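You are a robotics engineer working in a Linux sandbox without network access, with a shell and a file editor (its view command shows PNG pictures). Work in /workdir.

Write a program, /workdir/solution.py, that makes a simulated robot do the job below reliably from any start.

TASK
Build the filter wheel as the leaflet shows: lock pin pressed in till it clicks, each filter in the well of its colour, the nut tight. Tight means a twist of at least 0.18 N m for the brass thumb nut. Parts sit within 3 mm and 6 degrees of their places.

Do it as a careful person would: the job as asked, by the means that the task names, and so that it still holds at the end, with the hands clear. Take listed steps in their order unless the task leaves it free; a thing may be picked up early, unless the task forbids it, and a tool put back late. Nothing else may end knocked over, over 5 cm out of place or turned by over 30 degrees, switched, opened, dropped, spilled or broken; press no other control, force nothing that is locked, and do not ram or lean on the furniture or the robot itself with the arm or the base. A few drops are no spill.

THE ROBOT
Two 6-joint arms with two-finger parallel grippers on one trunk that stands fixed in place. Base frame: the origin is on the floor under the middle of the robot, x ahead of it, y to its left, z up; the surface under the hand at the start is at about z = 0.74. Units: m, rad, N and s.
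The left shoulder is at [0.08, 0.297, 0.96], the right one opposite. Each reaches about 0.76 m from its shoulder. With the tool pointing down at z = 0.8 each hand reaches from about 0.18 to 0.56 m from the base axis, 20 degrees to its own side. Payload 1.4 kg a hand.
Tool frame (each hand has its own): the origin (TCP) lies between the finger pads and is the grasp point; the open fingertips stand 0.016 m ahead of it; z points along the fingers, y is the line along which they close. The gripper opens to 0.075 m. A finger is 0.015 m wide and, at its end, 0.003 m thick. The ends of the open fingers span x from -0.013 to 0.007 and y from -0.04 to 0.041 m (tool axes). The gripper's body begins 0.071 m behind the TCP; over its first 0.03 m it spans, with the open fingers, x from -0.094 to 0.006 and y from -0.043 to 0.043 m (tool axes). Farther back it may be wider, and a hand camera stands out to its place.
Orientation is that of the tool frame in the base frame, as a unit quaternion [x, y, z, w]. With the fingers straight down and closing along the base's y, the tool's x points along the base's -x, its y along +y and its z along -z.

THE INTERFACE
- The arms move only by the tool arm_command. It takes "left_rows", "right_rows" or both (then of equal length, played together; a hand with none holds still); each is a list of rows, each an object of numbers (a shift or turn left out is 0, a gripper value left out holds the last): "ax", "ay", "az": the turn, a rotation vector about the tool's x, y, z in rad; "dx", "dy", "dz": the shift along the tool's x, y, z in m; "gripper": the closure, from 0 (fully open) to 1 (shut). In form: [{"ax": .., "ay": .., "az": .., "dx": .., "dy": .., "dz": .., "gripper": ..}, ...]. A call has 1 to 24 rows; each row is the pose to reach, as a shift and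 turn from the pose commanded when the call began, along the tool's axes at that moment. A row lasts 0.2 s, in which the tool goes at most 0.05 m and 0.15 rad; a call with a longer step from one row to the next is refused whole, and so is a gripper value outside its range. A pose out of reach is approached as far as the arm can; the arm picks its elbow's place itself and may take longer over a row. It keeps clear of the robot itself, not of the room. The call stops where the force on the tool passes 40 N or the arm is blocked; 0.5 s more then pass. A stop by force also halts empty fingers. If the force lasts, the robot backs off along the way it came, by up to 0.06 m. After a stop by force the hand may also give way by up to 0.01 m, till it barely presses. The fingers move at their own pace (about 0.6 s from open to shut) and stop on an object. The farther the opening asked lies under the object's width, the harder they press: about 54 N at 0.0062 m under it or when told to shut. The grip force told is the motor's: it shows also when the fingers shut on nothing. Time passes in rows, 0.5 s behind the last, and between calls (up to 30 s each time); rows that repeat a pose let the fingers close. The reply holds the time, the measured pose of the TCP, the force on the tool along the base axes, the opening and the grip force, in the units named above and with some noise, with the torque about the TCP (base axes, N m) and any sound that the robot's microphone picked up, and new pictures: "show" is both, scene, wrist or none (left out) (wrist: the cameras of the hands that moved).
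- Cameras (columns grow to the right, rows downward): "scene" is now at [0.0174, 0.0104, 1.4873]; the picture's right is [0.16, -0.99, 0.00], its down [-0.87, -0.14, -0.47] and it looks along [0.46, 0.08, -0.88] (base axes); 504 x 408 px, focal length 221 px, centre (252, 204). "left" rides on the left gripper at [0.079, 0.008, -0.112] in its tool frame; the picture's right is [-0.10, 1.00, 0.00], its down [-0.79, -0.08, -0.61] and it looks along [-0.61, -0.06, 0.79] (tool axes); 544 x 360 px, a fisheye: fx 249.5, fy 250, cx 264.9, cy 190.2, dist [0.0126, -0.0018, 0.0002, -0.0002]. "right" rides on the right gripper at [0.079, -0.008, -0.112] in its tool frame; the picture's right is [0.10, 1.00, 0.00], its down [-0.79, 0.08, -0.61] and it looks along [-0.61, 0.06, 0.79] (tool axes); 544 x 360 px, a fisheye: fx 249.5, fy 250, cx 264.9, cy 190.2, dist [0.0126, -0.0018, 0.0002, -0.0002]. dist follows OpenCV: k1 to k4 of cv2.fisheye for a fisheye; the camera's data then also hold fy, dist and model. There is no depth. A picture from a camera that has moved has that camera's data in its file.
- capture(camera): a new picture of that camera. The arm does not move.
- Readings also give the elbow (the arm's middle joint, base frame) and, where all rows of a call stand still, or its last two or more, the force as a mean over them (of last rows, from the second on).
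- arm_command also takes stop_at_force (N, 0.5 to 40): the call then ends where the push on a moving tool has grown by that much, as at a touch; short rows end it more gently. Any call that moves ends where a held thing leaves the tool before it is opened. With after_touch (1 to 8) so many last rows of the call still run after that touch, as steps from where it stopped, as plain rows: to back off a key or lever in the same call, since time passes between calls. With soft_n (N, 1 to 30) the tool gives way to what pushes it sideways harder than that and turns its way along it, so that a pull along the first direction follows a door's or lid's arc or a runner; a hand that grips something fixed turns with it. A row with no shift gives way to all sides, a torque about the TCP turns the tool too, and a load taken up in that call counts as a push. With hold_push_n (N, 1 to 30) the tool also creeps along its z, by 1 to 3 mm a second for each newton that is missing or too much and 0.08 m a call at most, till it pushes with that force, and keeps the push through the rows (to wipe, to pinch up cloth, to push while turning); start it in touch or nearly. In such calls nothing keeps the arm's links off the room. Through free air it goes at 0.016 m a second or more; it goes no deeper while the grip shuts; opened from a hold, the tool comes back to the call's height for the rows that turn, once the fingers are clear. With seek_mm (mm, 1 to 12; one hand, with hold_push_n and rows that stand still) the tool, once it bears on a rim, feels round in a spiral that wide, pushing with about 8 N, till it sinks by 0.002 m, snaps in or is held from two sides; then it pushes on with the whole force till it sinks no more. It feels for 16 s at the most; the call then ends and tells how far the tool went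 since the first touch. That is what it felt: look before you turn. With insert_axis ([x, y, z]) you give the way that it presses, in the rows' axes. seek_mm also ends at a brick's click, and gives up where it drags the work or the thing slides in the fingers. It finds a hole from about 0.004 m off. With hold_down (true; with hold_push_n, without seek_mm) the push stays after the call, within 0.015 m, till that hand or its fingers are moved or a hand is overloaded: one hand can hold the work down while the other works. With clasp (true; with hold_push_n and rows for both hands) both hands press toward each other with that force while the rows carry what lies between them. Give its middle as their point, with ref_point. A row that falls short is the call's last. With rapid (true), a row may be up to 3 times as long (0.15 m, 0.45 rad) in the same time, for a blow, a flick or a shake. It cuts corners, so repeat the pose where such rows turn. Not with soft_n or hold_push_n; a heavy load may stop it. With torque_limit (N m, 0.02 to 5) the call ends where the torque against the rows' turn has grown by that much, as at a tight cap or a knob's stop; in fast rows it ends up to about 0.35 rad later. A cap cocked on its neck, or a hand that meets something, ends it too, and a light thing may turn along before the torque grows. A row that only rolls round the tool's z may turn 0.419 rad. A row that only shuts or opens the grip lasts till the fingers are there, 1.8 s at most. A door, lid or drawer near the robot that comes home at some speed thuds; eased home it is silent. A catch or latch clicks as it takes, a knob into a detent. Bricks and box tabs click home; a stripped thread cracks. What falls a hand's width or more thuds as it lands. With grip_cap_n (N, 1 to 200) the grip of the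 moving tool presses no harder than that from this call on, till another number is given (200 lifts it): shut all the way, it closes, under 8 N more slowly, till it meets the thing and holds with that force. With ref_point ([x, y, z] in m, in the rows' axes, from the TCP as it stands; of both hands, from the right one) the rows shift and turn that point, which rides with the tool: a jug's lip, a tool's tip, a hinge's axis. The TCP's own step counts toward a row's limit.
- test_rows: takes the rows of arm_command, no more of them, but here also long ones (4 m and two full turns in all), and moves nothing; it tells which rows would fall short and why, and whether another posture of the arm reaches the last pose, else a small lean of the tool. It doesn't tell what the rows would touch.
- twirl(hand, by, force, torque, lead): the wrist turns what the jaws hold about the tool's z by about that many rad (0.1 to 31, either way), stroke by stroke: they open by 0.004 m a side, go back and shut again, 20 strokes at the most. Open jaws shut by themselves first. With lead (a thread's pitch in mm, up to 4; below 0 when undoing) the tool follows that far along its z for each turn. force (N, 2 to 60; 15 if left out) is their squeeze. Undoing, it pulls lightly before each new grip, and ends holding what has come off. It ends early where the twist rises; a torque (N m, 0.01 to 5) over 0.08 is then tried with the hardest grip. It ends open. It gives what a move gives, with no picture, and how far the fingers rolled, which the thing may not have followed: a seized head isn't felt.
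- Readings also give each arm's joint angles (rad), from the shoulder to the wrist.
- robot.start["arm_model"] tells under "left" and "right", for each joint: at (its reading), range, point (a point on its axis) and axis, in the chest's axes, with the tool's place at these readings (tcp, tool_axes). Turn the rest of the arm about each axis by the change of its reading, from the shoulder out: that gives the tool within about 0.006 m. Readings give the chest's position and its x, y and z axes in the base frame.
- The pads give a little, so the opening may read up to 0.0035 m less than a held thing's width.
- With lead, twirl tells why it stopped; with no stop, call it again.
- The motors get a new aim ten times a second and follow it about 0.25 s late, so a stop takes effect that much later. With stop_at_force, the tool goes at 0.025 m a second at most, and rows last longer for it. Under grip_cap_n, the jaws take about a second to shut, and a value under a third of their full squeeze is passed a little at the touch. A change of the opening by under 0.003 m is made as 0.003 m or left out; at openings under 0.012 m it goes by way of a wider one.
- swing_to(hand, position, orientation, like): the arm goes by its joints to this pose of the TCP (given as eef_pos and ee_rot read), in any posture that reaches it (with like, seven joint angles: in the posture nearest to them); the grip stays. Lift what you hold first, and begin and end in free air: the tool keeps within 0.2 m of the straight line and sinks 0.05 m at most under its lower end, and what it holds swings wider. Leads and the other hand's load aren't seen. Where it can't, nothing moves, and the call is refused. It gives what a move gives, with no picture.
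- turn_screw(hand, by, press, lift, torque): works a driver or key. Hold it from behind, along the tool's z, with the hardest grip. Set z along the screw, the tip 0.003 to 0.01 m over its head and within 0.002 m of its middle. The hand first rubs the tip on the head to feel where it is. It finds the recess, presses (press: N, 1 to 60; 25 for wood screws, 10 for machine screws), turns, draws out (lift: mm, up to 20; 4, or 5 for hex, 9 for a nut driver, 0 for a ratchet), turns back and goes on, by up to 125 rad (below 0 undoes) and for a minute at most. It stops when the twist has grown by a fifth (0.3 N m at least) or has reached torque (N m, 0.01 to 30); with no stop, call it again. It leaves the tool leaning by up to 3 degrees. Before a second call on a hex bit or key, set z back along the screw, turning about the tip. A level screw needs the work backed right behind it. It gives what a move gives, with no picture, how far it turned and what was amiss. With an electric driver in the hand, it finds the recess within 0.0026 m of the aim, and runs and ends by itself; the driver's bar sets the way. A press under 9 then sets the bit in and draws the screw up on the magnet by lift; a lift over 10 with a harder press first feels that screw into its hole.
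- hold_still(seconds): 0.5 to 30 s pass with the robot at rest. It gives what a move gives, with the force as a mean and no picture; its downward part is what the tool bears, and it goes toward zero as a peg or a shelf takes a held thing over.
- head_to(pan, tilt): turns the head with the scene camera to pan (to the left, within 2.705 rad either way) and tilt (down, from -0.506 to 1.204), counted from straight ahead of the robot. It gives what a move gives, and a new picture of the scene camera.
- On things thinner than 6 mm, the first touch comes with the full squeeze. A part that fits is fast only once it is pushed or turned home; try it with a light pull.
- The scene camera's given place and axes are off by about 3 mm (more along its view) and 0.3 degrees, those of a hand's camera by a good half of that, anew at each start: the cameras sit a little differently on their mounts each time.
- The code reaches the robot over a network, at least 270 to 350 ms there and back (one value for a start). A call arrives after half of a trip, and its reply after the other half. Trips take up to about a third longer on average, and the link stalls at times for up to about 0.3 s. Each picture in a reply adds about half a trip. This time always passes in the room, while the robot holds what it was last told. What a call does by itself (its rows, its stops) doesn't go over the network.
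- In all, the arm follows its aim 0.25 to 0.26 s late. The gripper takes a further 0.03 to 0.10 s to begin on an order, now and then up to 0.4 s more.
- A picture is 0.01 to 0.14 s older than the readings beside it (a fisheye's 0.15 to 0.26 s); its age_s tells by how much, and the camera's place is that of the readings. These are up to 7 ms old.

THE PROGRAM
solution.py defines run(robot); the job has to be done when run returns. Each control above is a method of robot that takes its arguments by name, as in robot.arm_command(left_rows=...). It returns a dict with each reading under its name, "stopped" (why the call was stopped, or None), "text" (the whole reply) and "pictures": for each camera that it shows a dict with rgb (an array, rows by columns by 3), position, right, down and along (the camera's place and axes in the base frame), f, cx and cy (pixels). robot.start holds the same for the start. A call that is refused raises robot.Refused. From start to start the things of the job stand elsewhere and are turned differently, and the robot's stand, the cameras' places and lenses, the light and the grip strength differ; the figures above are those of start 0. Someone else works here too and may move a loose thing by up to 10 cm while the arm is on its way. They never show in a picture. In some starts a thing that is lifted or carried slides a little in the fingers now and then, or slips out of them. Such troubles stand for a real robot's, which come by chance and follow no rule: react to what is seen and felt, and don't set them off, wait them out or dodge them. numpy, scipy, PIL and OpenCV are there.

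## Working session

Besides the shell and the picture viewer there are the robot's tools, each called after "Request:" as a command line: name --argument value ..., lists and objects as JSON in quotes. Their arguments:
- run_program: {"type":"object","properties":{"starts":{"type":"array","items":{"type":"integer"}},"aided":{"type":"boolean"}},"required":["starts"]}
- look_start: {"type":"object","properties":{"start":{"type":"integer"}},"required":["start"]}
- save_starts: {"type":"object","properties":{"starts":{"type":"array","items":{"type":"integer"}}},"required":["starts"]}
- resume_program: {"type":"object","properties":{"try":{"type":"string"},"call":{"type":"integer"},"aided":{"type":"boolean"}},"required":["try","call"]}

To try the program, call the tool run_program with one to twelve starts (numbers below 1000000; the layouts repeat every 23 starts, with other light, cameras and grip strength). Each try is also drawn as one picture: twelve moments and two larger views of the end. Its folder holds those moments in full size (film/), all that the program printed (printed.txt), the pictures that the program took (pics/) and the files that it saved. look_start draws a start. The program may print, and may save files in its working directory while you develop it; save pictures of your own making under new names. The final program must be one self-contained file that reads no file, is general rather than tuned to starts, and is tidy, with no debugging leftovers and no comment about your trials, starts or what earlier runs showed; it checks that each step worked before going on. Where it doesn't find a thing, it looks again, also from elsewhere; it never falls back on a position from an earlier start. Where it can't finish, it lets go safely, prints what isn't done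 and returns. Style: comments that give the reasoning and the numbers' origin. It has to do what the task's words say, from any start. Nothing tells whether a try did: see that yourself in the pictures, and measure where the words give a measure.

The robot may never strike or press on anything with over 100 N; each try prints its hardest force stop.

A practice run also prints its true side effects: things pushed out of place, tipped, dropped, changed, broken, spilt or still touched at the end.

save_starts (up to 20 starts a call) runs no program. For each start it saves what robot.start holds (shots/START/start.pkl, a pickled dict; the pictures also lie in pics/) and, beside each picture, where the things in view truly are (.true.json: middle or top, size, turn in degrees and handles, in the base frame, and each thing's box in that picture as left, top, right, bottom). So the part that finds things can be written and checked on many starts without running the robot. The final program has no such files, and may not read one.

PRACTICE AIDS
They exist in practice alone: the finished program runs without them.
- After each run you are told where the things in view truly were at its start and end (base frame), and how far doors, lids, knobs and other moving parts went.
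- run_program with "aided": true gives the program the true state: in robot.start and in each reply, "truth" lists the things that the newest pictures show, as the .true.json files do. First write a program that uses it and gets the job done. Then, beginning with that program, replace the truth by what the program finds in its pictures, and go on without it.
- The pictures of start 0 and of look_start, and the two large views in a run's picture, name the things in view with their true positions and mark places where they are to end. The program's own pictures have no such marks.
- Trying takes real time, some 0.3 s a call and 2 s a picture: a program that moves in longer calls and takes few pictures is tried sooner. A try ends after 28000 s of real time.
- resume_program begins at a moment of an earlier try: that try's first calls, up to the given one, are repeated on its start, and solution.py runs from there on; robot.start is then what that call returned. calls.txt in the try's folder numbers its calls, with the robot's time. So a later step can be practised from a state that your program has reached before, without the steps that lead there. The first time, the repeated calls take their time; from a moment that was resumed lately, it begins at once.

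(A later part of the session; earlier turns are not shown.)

View /workdir/tmp/a.png

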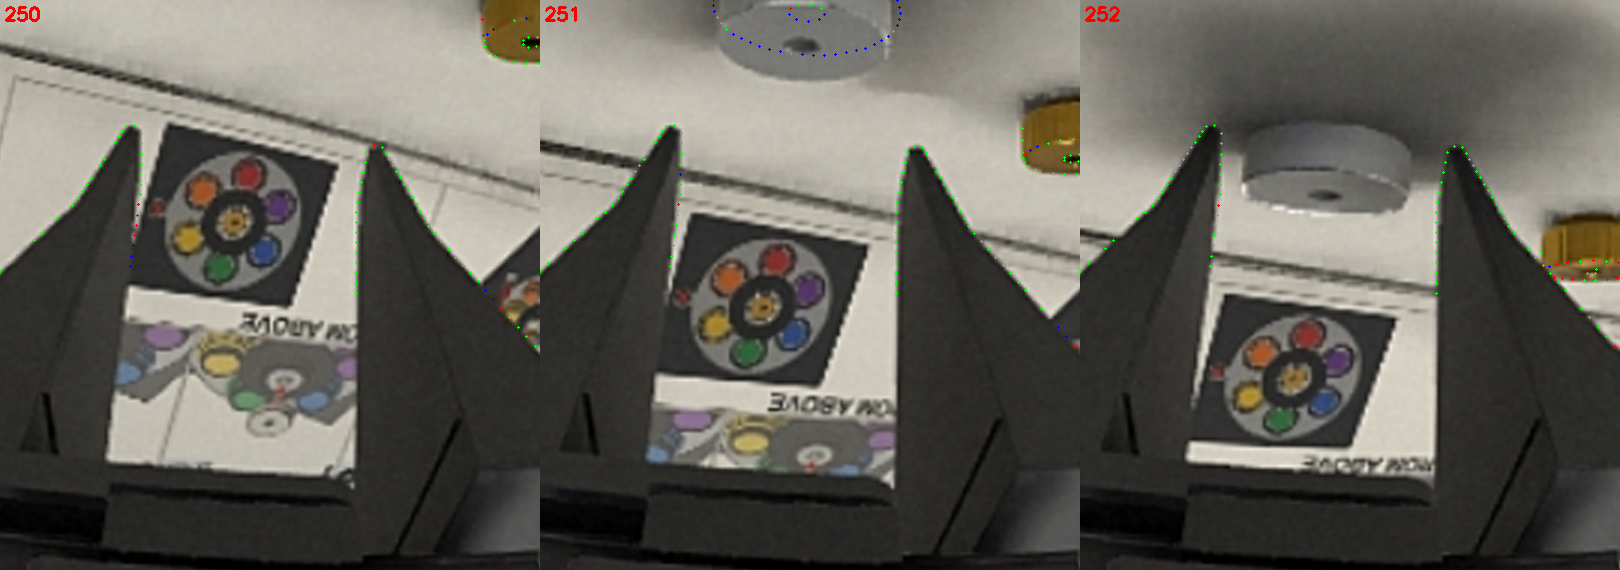

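```bash
cd /workdir && ls && wc -l src/* && cat src/a_geom.py src/b_shapes.py
```

```text
L
build.sh
dev
pics
runs
shots
solution.py
src
start0
tmp
tools_view.py
   171 src/a_geom.py
   216 src/b_shapes.py
   668 src/c_vision.py
   191 src/d_arm.py
   204 src/e_plan.py
   537 src/f_job.py
  1987 total
import itertools
from collections import Counter, namedtuple

import cv2
import numpy as np
from scipy.optimize import linear_sum_assignment
from scipy.spatial.transform import Rotation

MM = 1e-3
DEG = np.pi / 180
TABLE = 0.74
EX, EY, EZ = np.eye(3)
DOWN = np.diag([-1.0, 1.0, -1.0])       # fingers straight down, closing along the base's y


class Trouble(Exception):
    """A step did not work out."""


class Lost(Trouble):
    """A part is not where it was believed to be."""

    def __init__(self, part):
        super().__init__(f'the {part.name} is not where it was')
        self.part = part


# ---------------------------------------------------------------- geometry

def rot(vector):
    return cv2.Rodrigues(np.asarray(vector, float))[0]


def rotvec(R):
    return Rotation.from_matrix(R).as_rotvec()


def unit(v):
    return v / (np.linalg.norm(v, axis=-1, keepdims=True) + 1e-12)


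def skew(v):
    return np.array([[0, -v[2], v[1]], [v[2], 0, -v[0]], [-v[1], v[0], 0]])


def wrap(angle):
    return (angle + np.pi) % (2 * np.pi) - np.pi


def heading(v):
    return np.arctan2(v[1], v[0])


def pitch(v):
    return np.arctan2(v[0], v[2])


def polar(radius, angle, z=0.0):
    return np.array([radius * np.cos(angle), radius * np.sin(angle), z])


def attitude(yaw, lean):
    """Tool axes for fingers that lean from the vertical toward the direction yaw.

    With a positive lean the hand's camera is on the low side."""
    return rot(yaw * EZ) @ rot(-lean * EY) @ DOWN


class Lens:
    """Pinhole or OpenCV fisheye projection, in the camera's axes."""

    def __init__(self, picture):
        self.f = np.array([picture['f'], picture.get('fy', picture['f'])], float)
        self.centre = np.array([picture['cx'], picture['cy']], float)
        self.bend = None if picture.get('dist') is None else [*picture['dist'][::-1], 1.0]

    def project(self, points):
        if self.bend is None:
            return points[..., :2] / np.maximum(points[..., 2:], MM) * self.f + self.centre
        off = np.linalg.norm(points[..., :2], axis=-1, keepdims=True) + 1e-12
        angle = np.arctan2(off, points[..., 2:])
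        return points[..., :2] * angle * np.polyval(self.bend, angle ** 2) / off * self.f + self.centre

    def rays(self, pixels):
        flat = (pixels - self.centre) / self.f
        off = np.linalg.norm(flat, axis=-1, keepdims=True) + 1e-12
        if self.bend is None:
            angle = np.arctan(off)
        else:
            angle = off
            for _ in range(3):
                angle = off / np.polyval(self.bend, angle ** 2)
        return np.concatenate([flat / off * np.sin(angle), np.cos(angle)], -1)


class Chain:
    """Kinematics of one arm, from robot.start['arm_model']."""

    JOINTS = [0, 1, 3, 4, 5, 6]         # the third of the seven readings is no real joint
    BEND = 0.36     # with a straighter elbow its friction would read as the 40 N that stop a call
    FOLD = 2.75     # with a sharper elbow the hand may meet the upper arm
    # Measured on the arms: each joint's stiffness in N m/rad, and how far its aim must lead before
    # it breaks loose, in rad, signed so that a shake of all of them barely moves the tool.
    STIFF = np.array([40, 80, 80, 10, 10, 8])
    STICK = np.array([4, 12, -12, 8, 5, 5]) * 1e-3

    def __init__(self, start, side):
        model = start['arm_model'][side]
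        origin, axes = np.array(start['chest position']), np.array(start['chest axes']).T
        self.home = np.array(model['at'])[self.JOINTS]
        self.low, self.high = np.array(model['range'])[self.JOINTS].T
        self.high[2] = self.FOLD
        self.points = np.array(model['point'])[self.JOINTS] @ axes.T + origin
        self.axes = unit(np.array(model['axis'])[self.JOINTS] @ axes.T)
        self.tcp = axes @ model['tcp'] + origin
        self.tool = Rotation.from_matrix(axes @ np.array(model['tool_axes']).T).as_matrix()
        self.shoulder = self.points[0]
        rest = self.home.copy()
        rest[0] -= heading(np.cross(self.axes[1], EZ)) / self.axes[0, 2]
        rest[4] -= np.arcsin(self.axes[5] @ self.axes[3]) / (np.cross(self.axes[4], self.axes[5]) @ self.axes[3])
        rest[5] = 0
        p, R, J, points = self.forward(rest)
        axes = J[3:].T
        wrist = points[5] + axes[5] * (axes[5] @ (points[4] - points[5]))
        self.rest = rest, R, axes, points, wrist, R.T @ (wrist - p)

    def forward(self, q):
        """Tool place, tool axes, 6 x 6 Jacobian, and a point on each joint's axis."""
        R, shift = np.eye(3), np.zeros(3)
        axes, points = np.empty((6, 3)), np.empty((6, 3))
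        for i in range(6):
            axes[i], points[i] = R @ self.axes[i], R @ self.points[i] + shift
            R = R @ rot(self.axes[i] * (q[i] - self.home[i]))
            shift = points[i] - R @ self.points[i]
        p = R @ self.tcp + shift
        return p, R @ self.tool, np.hstack([np.cross(axes, p - points), axes]).T, points

    def inverse(self, p, R, bend=BEND):
        """Joint angles, elbow up, for a tool pose, and their margin: how far they are from a stop
        in rad, or from the end of the reach in dm; negative if the pose is out of reach.

        The arm is a base turn, three pitch joints in one plane, and a yaw and a roll joint whose
        axes meet. All is reckoned from a rest pose that has that plane along the base's x."""
        rest, tool, axes, points, wrist, in_tool = self.rest
        target = p + R @ in_tool - self.shoulder
        back = rot(-heading(target) * EZ)
        turn = back @ R @ tool.T
        roll_axis = turn @ axes[5]
        swivel = np.arcsin(np.clip(roll_axis[1] / np.cross(axes[4], axes[5])[1], -1, 1))
        dip = wrap(pitch(roll_axis) - pitch(axes[5]))
        roll = cv2.Rodrigues(rot(-swivel * axes[4]) @ rot(-dip * EY) @ turn)[0].ravel() @ axes[5]
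        span = back @ target + self.shoulder - rot(dip * EY) @ (wrist - points[3]) - points[1]
        upper, fore = points[2] - points[1], points[3] - points[2]
        a, b, c = (np.hypot(v[0], v[2]) for v in (upper, fore, span))
        spare = np.sqrt(a * a + b * b + 2 * a * b * np.cos(bend)) - c
        c += min(spare, 0)
        lift, drop = np.arccos(np.clip([(a * a + c * c - b * b) / (2 * a * c),
                                        (b * b + c * c - a * a) / (2 * b * c)], -1, 1))
        first, second = pitch(span) - lift - pitch(upper), pitch(span) + drop - pitch(fore)
        q = rest + [heading(target) * axes[0, 2], first, second - first, dip - second, swivel, roll]
        return q, min(10 * spare, np.min(q - self.low), np.min(self.high - q))

    def loads(self, q):
        """Each joint's torque from 1 kg at the elbow, at the wrist and in the hand, in N m."""
        p, R, J, points = self.forward(q)
        torque = np.zeros(6)
        for place, carriers in ((points[2], 2), (points[3], 3), (p + R @ [-0.04, 0, -0.13], 6)):
            moments = np.cross(place - points[:carriers], -9.81 * EZ)
            torque[:carriers] += np.sum(J[3:, :carriers].T * moments, axis=1)
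        return torque


# ---------------------------------------------------------------- shapes
#
# Sizes are in mm, each part with its origin in the middle of its underside. They are the
# parts' own, as measured with the hand cameras. Colours are linear RGB over the table's.

BLACK, GREY, STEEL = (0.05, 0.05, 0.05), (0.38, 0.4, 0.46), (1.3, 1.33, 1.4)
WHITE, BRASS, SLATE = (1.9, 1.95, 2.05), (0.6, 0.36, 0.04), (0.115, 0.125, 0.155)
GLOW, DARK = (1.7, 1.5, 0.7), (0.08, 0.08, 0.08)
TINTS = {'purple': (0.4, 0.13, 0.85), 'blue': (0.085, 0.31, 1.25), 'green': (0.07, 0.65, 0.19),
         'yellow': (1.6, 1.18, 0.06), 'orange': (1.6, 0.48, 0.07), 'red': (1.18, 0.08, 0.075)}
# The wells lie on a 52 mm circle, at these angles from the turret's tab.
WELLS = {name: polar(52 * MM, angle * DEG) for name, angle in
         dict(purple=210, blue=150, green=90, yellow=30, orange=330, red=270).items()}
WINDOW = np.array([0, -52, 38]) * MM
SOCKET = np.array([88, 0, 38]) * MM


class Tube:
    """An upright cylinder, perhaps with holes (x, y, radius) right through it."""

    def __init__(self, colour, radius, low, high, at=(0, 0), bore=0, holes=(), bevel=0.0,
                 edges='top foot wall bore'):
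        self.colour, self.edges = np.array(colour), edges.split()
        self.radius, self.low, self.high, self.bevel = np.array([radius, low, high, bevel]) * MM
        self.at, self.bore = np.array([*at[:2], 0]) * MM, bore * MM
        self.holes = [np.array(hole) * MM for hole in ([(*at[:2], bore)] if bore else holes)]
        self.middle = self.at + EZ * (self.low + self.high) / 2
        self.span = np.hypot(self.radius, (self.high - self.low) / 2)

    @staticmethod
    def chord(origin, rays, x, y, radius):
        """Where rays enter and leave an endless upright cylinder (NaN for a miss)."""
        offset, flat = origin[:2] - (x, y), rays[:, :2]
        a, b = np.sum(flat * flat, axis=1) + 1e-12, flat @ offset
        square = b * b - a * (offset @ offset - radius ** 2)
        root = np.sqrt(np.where(square > 0, square, np.nan))
        return (-b - root) / a, (-b + root) / a

    def hit(self, origin, rays):
        """Distance along each ray (inf for a miss) and the surface's normal there."""
        faces = (np.array([[self.low], [self.high]]) - origin[2]) / (rays[:, 2] + 1e-12)
        enter, leave = self.chord(origin, rays, *self.at[:2], self.radius)
        near, far = np.maximum(enter, faces.min(0)), np.minimum(leave, faces.max(0))
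        outward = (origin + near[:, None] * rays - self.at) * [1, 1, 0] / self.radius
        normals = np.where((near > enter)[:, None], -np.sign(rays[:, 2:]) * EZ, outward)
        for hole in self.holes:
            enter, leave = self.chord(origin, rays, *hole)
            inside = (enter < near) & (near < leave)
            near = np.where(inside, leave, near)
            normals[inside] = -0.8 * EZ     # little light gets into a hole
        return np.where((near < far) & (near > 0), near, np.inf), normals

    def curves(self, step):
        """Edges as (points, tangents, outward directions, radius of rounding)."""
        rims = (('top', self.radius - self.bevel, self.high - self.bevel, 1, 1, self.bevel),
                ('foot', self.radius - self.bevel, self.low + self.bevel, 1, -1, self.bevel),
                ('bore', self.bore, self.high, -1, 1, 0))
        for name, radius, z, out, up, rounding in rims:
            if name in self.edges and radius > 0:
                count = int(np.clip(2 * np.pi * radius / step, 8, 80))
                angles = (np.arange(count) + 0.5) * 2 * np.pi / count
                radial = np.c_[np.cos(angles), np.sin(angles), 0 * angles]
                yield (self.at + radius * radial + z * EZ, np.cross(EZ, radial),
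                       unit(out * radial + up * EZ), rounding, name)
        if 'wall' in self.edges:
            for sense in (1, -1):
                yield line(self.at + (self.low + self.bevel) * EZ,
                           self.at + (self.high - self.bevel) * EZ, step, None, self.radius,
                           'wall', sense)

    def gap(self, points):
        """Distance of points from the solid, holes not counted; negative inside."""
        out = np.linalg.norm((points - self.at)[:, :2], axis=1) - self.radius
        up = np.maximum(self.low - points[:, 2], points[:, 2] - self.high)
        return np.hypot(np.maximum(out, 0), np.maximum(up, 0)) + np.minimum(np.maximum(out, up), 0)


def line(a, b, step, outward, rounding, name, sense=1):
    count = int(np.clip(np.linalg.norm(b - a) / step, 1, 30))
    points = a + np.outer((np.arange(count) + 0.5) / count, b - a)
    tangents = np.tile(sense * unit(b - a), (count, 1))
    return points, tangents, None if outward is None else np.tile(outward, (count, 1)), rounding, name


class Block:
    """A convex solid: all points with normal . point <= offset for each (normal, offset)."""

    def __init__(self, colour, planes, middle, span, lines=()):
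        planes = np.array(planes, float)
        planes /= np.linalg.norm(planes[:, :3], axis=1, keepdims=True)
        self.colour, self.normals, self.offsets = np.array(colour), planes[:, :3], planes[:, 3] * MM
        self.middle, self.span, self.lines = np.array(middle) * MM, span * MM, lines

    def hit(self, origin, rays):
        slope = rays @ self.normals.T + 1e-12
        reach = (self.offsets - self.normals @ origin) / slope
        entries = np.where(slope < 0, reach, -np.inf)
        near, far = entries.max(1), np.where(slope > 0, reach, np.inf).min(1)
        return np.where((near < far) & (near > 0), near, np.inf), self.normals[entries.argmax(1)]

    def curves(self, step):
        for k, (a, b, outward, rounding) in enumerate(self.lines):
            yield line(np.array(a) * MM, np.array(b) * MM, step, unit(np.array(outward, float)),
                       rounding * MM, k)

    def gap(self, points):
        beyond = points @ self.normals.T - self.offsets
        return beyond.max(1)


def box(colour, low, high, rounding=None):
    """An upright box; with a radius of rounding its twelve edges can be fitted to a picture."""
    low, high = np.array(low, float), np.array(high, float)
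    middle, half, lines = (low + high) / 2, (high - low) / 2, []
    if rounding is not None:
        for axis, signs in itertools.product(range(3), itertools.product((-1, 1), repeat=2)):
            outward, along = np.insert(signs, axis, 0), np.eye(3)[axis] * (half[axis] - 2 * rounding)
            centre = middle + outward * (half - rounding)
            lines.append((centre - along, centre + along, outward, rounding))
    planes = np.vstack([np.c_[np.eye(3), high], -np.c_[np.eye(3), low]])
    return Block(colour, planes, middle, np.linalg.norm(half), lines)


def cell(tint):
    return [Tube(BLACK, 15.95, 0, 14.8, bevel=0.3),
            Tube(tint, 15.96, 5, 10.8, edges='top'),
            Tube(tint, 13.05, 14.8, 15.1, edges='top')]


def leaflet():
    """An A3 sheet that leans back by 30 degrees, with its pictures as dark patches."""
    up, back = np.array([0.5, 0, 0.866]), np.array([0.866, 0, -0.5])

    def patch(shade, left, right, low, high, proud=0.3, deep=0):
        planes = [(*up, high), (*-up, -low), (*EY, -left), (*-EY, right), (*-back, proud), (*back, deep)]
        middle = up * (low + high) / 2 - EY * (left + right) / 2
        return Block((shade,) * 3, planes, middle, np.hypot(right - left, high - low) / 2 + deep)

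    return [patch(1.4, -212, 212, 0, 303, proud=0, deep=6),
            patch(0.2, -145, -60, 22, 72), patch(0.25, 62, 142, 9, 74),
            patch(0.5, -190, -120, 105, 148), patch(0.55, -102, 199, 92, 130),
            patch(0.15, -194, -117, 193, 237), patch(0.5, -93, 172, 190, 232),
            patch(0.6, -206, 0, 272, 292)]


SHAPES = {
    'floor': [box((np.nan,) * 3, (-1500, -1500, -2), (0, 1500, -1))],   # masks what lies off the table
    'leaflet': leaflet(),
    'lamp': [box(SLATE, (-100, -88, 1.4), (104, 88, 38), rounding=4),
             Tube(STEEL, 22.1, 38, 41, at=WINDOW / MM, bore=18.5, edges='top'),
             Tube(GLOW, 18.5, 38, 38.2, at=WINDOW / MM, edges=''),
             Tube(WHITE, 8.85, 38, 51, at=SOCKET / MM, bore=3.1, edges='top wall bore'),
             Tube(SLATE, 5, 38, 86, edges=''),
             Tube(GREY, 3, 86, 104, edges='')],
    'turret': [Tube(GREY, 78, 0.4, 4.2, holes=[(*well[:2] / MM, 14) for well in WELLS.values()],
                    edges='top foot'),
               Tube(GREY, 10.5, 0.4, 4.1, at=SOCKET / MM, bore=3.5, edges='top foot'),
               Tube(GREY, 15, 4.2, 34, bore=5.5, edges='top wall bore'),
               *[Tube(TINTS[name], 20.4, 4.2, 9, at=well / MM, bore=16.5, edges='top foot bore')
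                 for name, well in WELLS.items()]],
    'collar': [Tube(BRASS, 12, 0, 14, bore=5.5, bevel=0.3, edges='top foot wall')],
    'diffuser': [Tube(WHITE, 17.7, 0, 11.9, edges='top')],
    'pin': [Tube(TINTS['red'], 7, 14, 34, bevel=0.8), Tube(GREY, 2.5, 0, 14, edges='wall')],
    'holder': [Tube(SLATE, 24, 0, 2.5, edges='top foot'), Tube(SLATE, 20, 2.5, 20, bore=3.6, edges='top wall bore')],
    **{name: cell(tint) for name, tint in TINTS.items()},
    'keeper': [Tube(BLACK, 39.1, 0, 2, bore=15.5, edges='top foot'), Tube(BLACK, 19.5, 2, 14, bore=15.5)],
    'washer': [Tube(WHITE, 17.85, 0, 10, bore=3.4, edges='top bore')],
    'nut': [Tube(BRASS, 14.1, 4, 15, bore=3.1, bevel=0.3, edges='top wall bore'),
            Tube(BRASS, 8.5, 0, 4, bore=3.1, edges='')],
}

# Where test_rows says that a hand meets the robot's body, with 20 mm to spare.
TRUNK = box(DARK, (-300, -500, 0), (175, 500, 865))

# The diameter that the jaws take, and from where to where along the axis; how far above the part's
# underside the fingers must end, to clear the rims around its seat (mm); its weight (N).
Grip = namedtuple('Grip', 'width low high clear weight')
GRIPS = {name: Grip(*np.array(sizes) * MM, weight) for name, (*sizes, weight) in dict(
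    collar=(24, 0, 14, 2, 0.4), diffuser=(35.4, 0, 12, 4, 0.15), turret=(30, 4, 34, 12, 0.9),
    pin=(14, 14, 34, 17, 0.05), keeper=(39, 2, 14, 3.5, 0.2), washer=(35.7, 0, 10, 1, 0.6),
    nut=(28, 4, 15, 3, 0.6), **dict.fromkeys(TINTS, (32, 0, 15, 6, 0.1))).items()}
TWINS = [('collar', 'nut'), ('diffuser', 'washer'), tuple(TINTS)]     # parts of like shape


def waist(name):
    return (GRIPS[name].low + GRIPS[name].high) / 2 * EZ


def axis_of(yaw, tilt):
    return rot(yaw * EZ) @ rot(-tilt * EY) @ EZ


def underside(name, tilt):
    """How far a tilted part reaches below the middle of its gripped length."""
    return max(solid.radius * abs(np.sin(tilt)) + (waist(name)[2] - z) * np.cos(tilt)
               for solid in SHAPES[name] for z in (solid.low, solid.high))


def hand_shape(opening):
    """The two wedge fingers and the gripper's body, in the tool's axes."""
    solids, half = [], opening / 2 / MM
    for s in (-1, 1):
        common = [(1, 0, 0, 6.6), (0, -s, 0, -half), (0, 0, 1, 16.8), (0, 0, -1, 75),
                  (-1, 0, 0.895, 19.3), (0, s, 0, half + 24)]
        corners = [(-34, 1.1, -16.5), (-6.9, -0.5, 13.8), (6, 0, 16.85), (6.6, 2.7, 17.1),
                   (6.65, 7.67, -11.2), (6.8, 20.4, -42)]
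        corners = [(x, s * (half + y), z) for x, y, z in corners]
        outline = [(a, b, out, 0) for a, b, out in
                   zip(corners, corners[1:], [(0, -s, 0), (0, -s, 0), EZ, (0, s, 0), (0, s, 0)])]
        middle = (-30, s * (half + 10), -35)
        solids += [Block(DARK, common + [(0, s, 0.176, half + 5.7)], middle, 70, outline),
                   Block(DARK, common + [(0, s, 0.412, half + 3.1)], middle, 70)]
    # The body is marked as of unknown colour, which masks it in the pictures.
    return solids + [box((np.nan,) * 3, (-94, -max(half + 30, 55), -200), (9, max(half + 30, 55), -57))]
```

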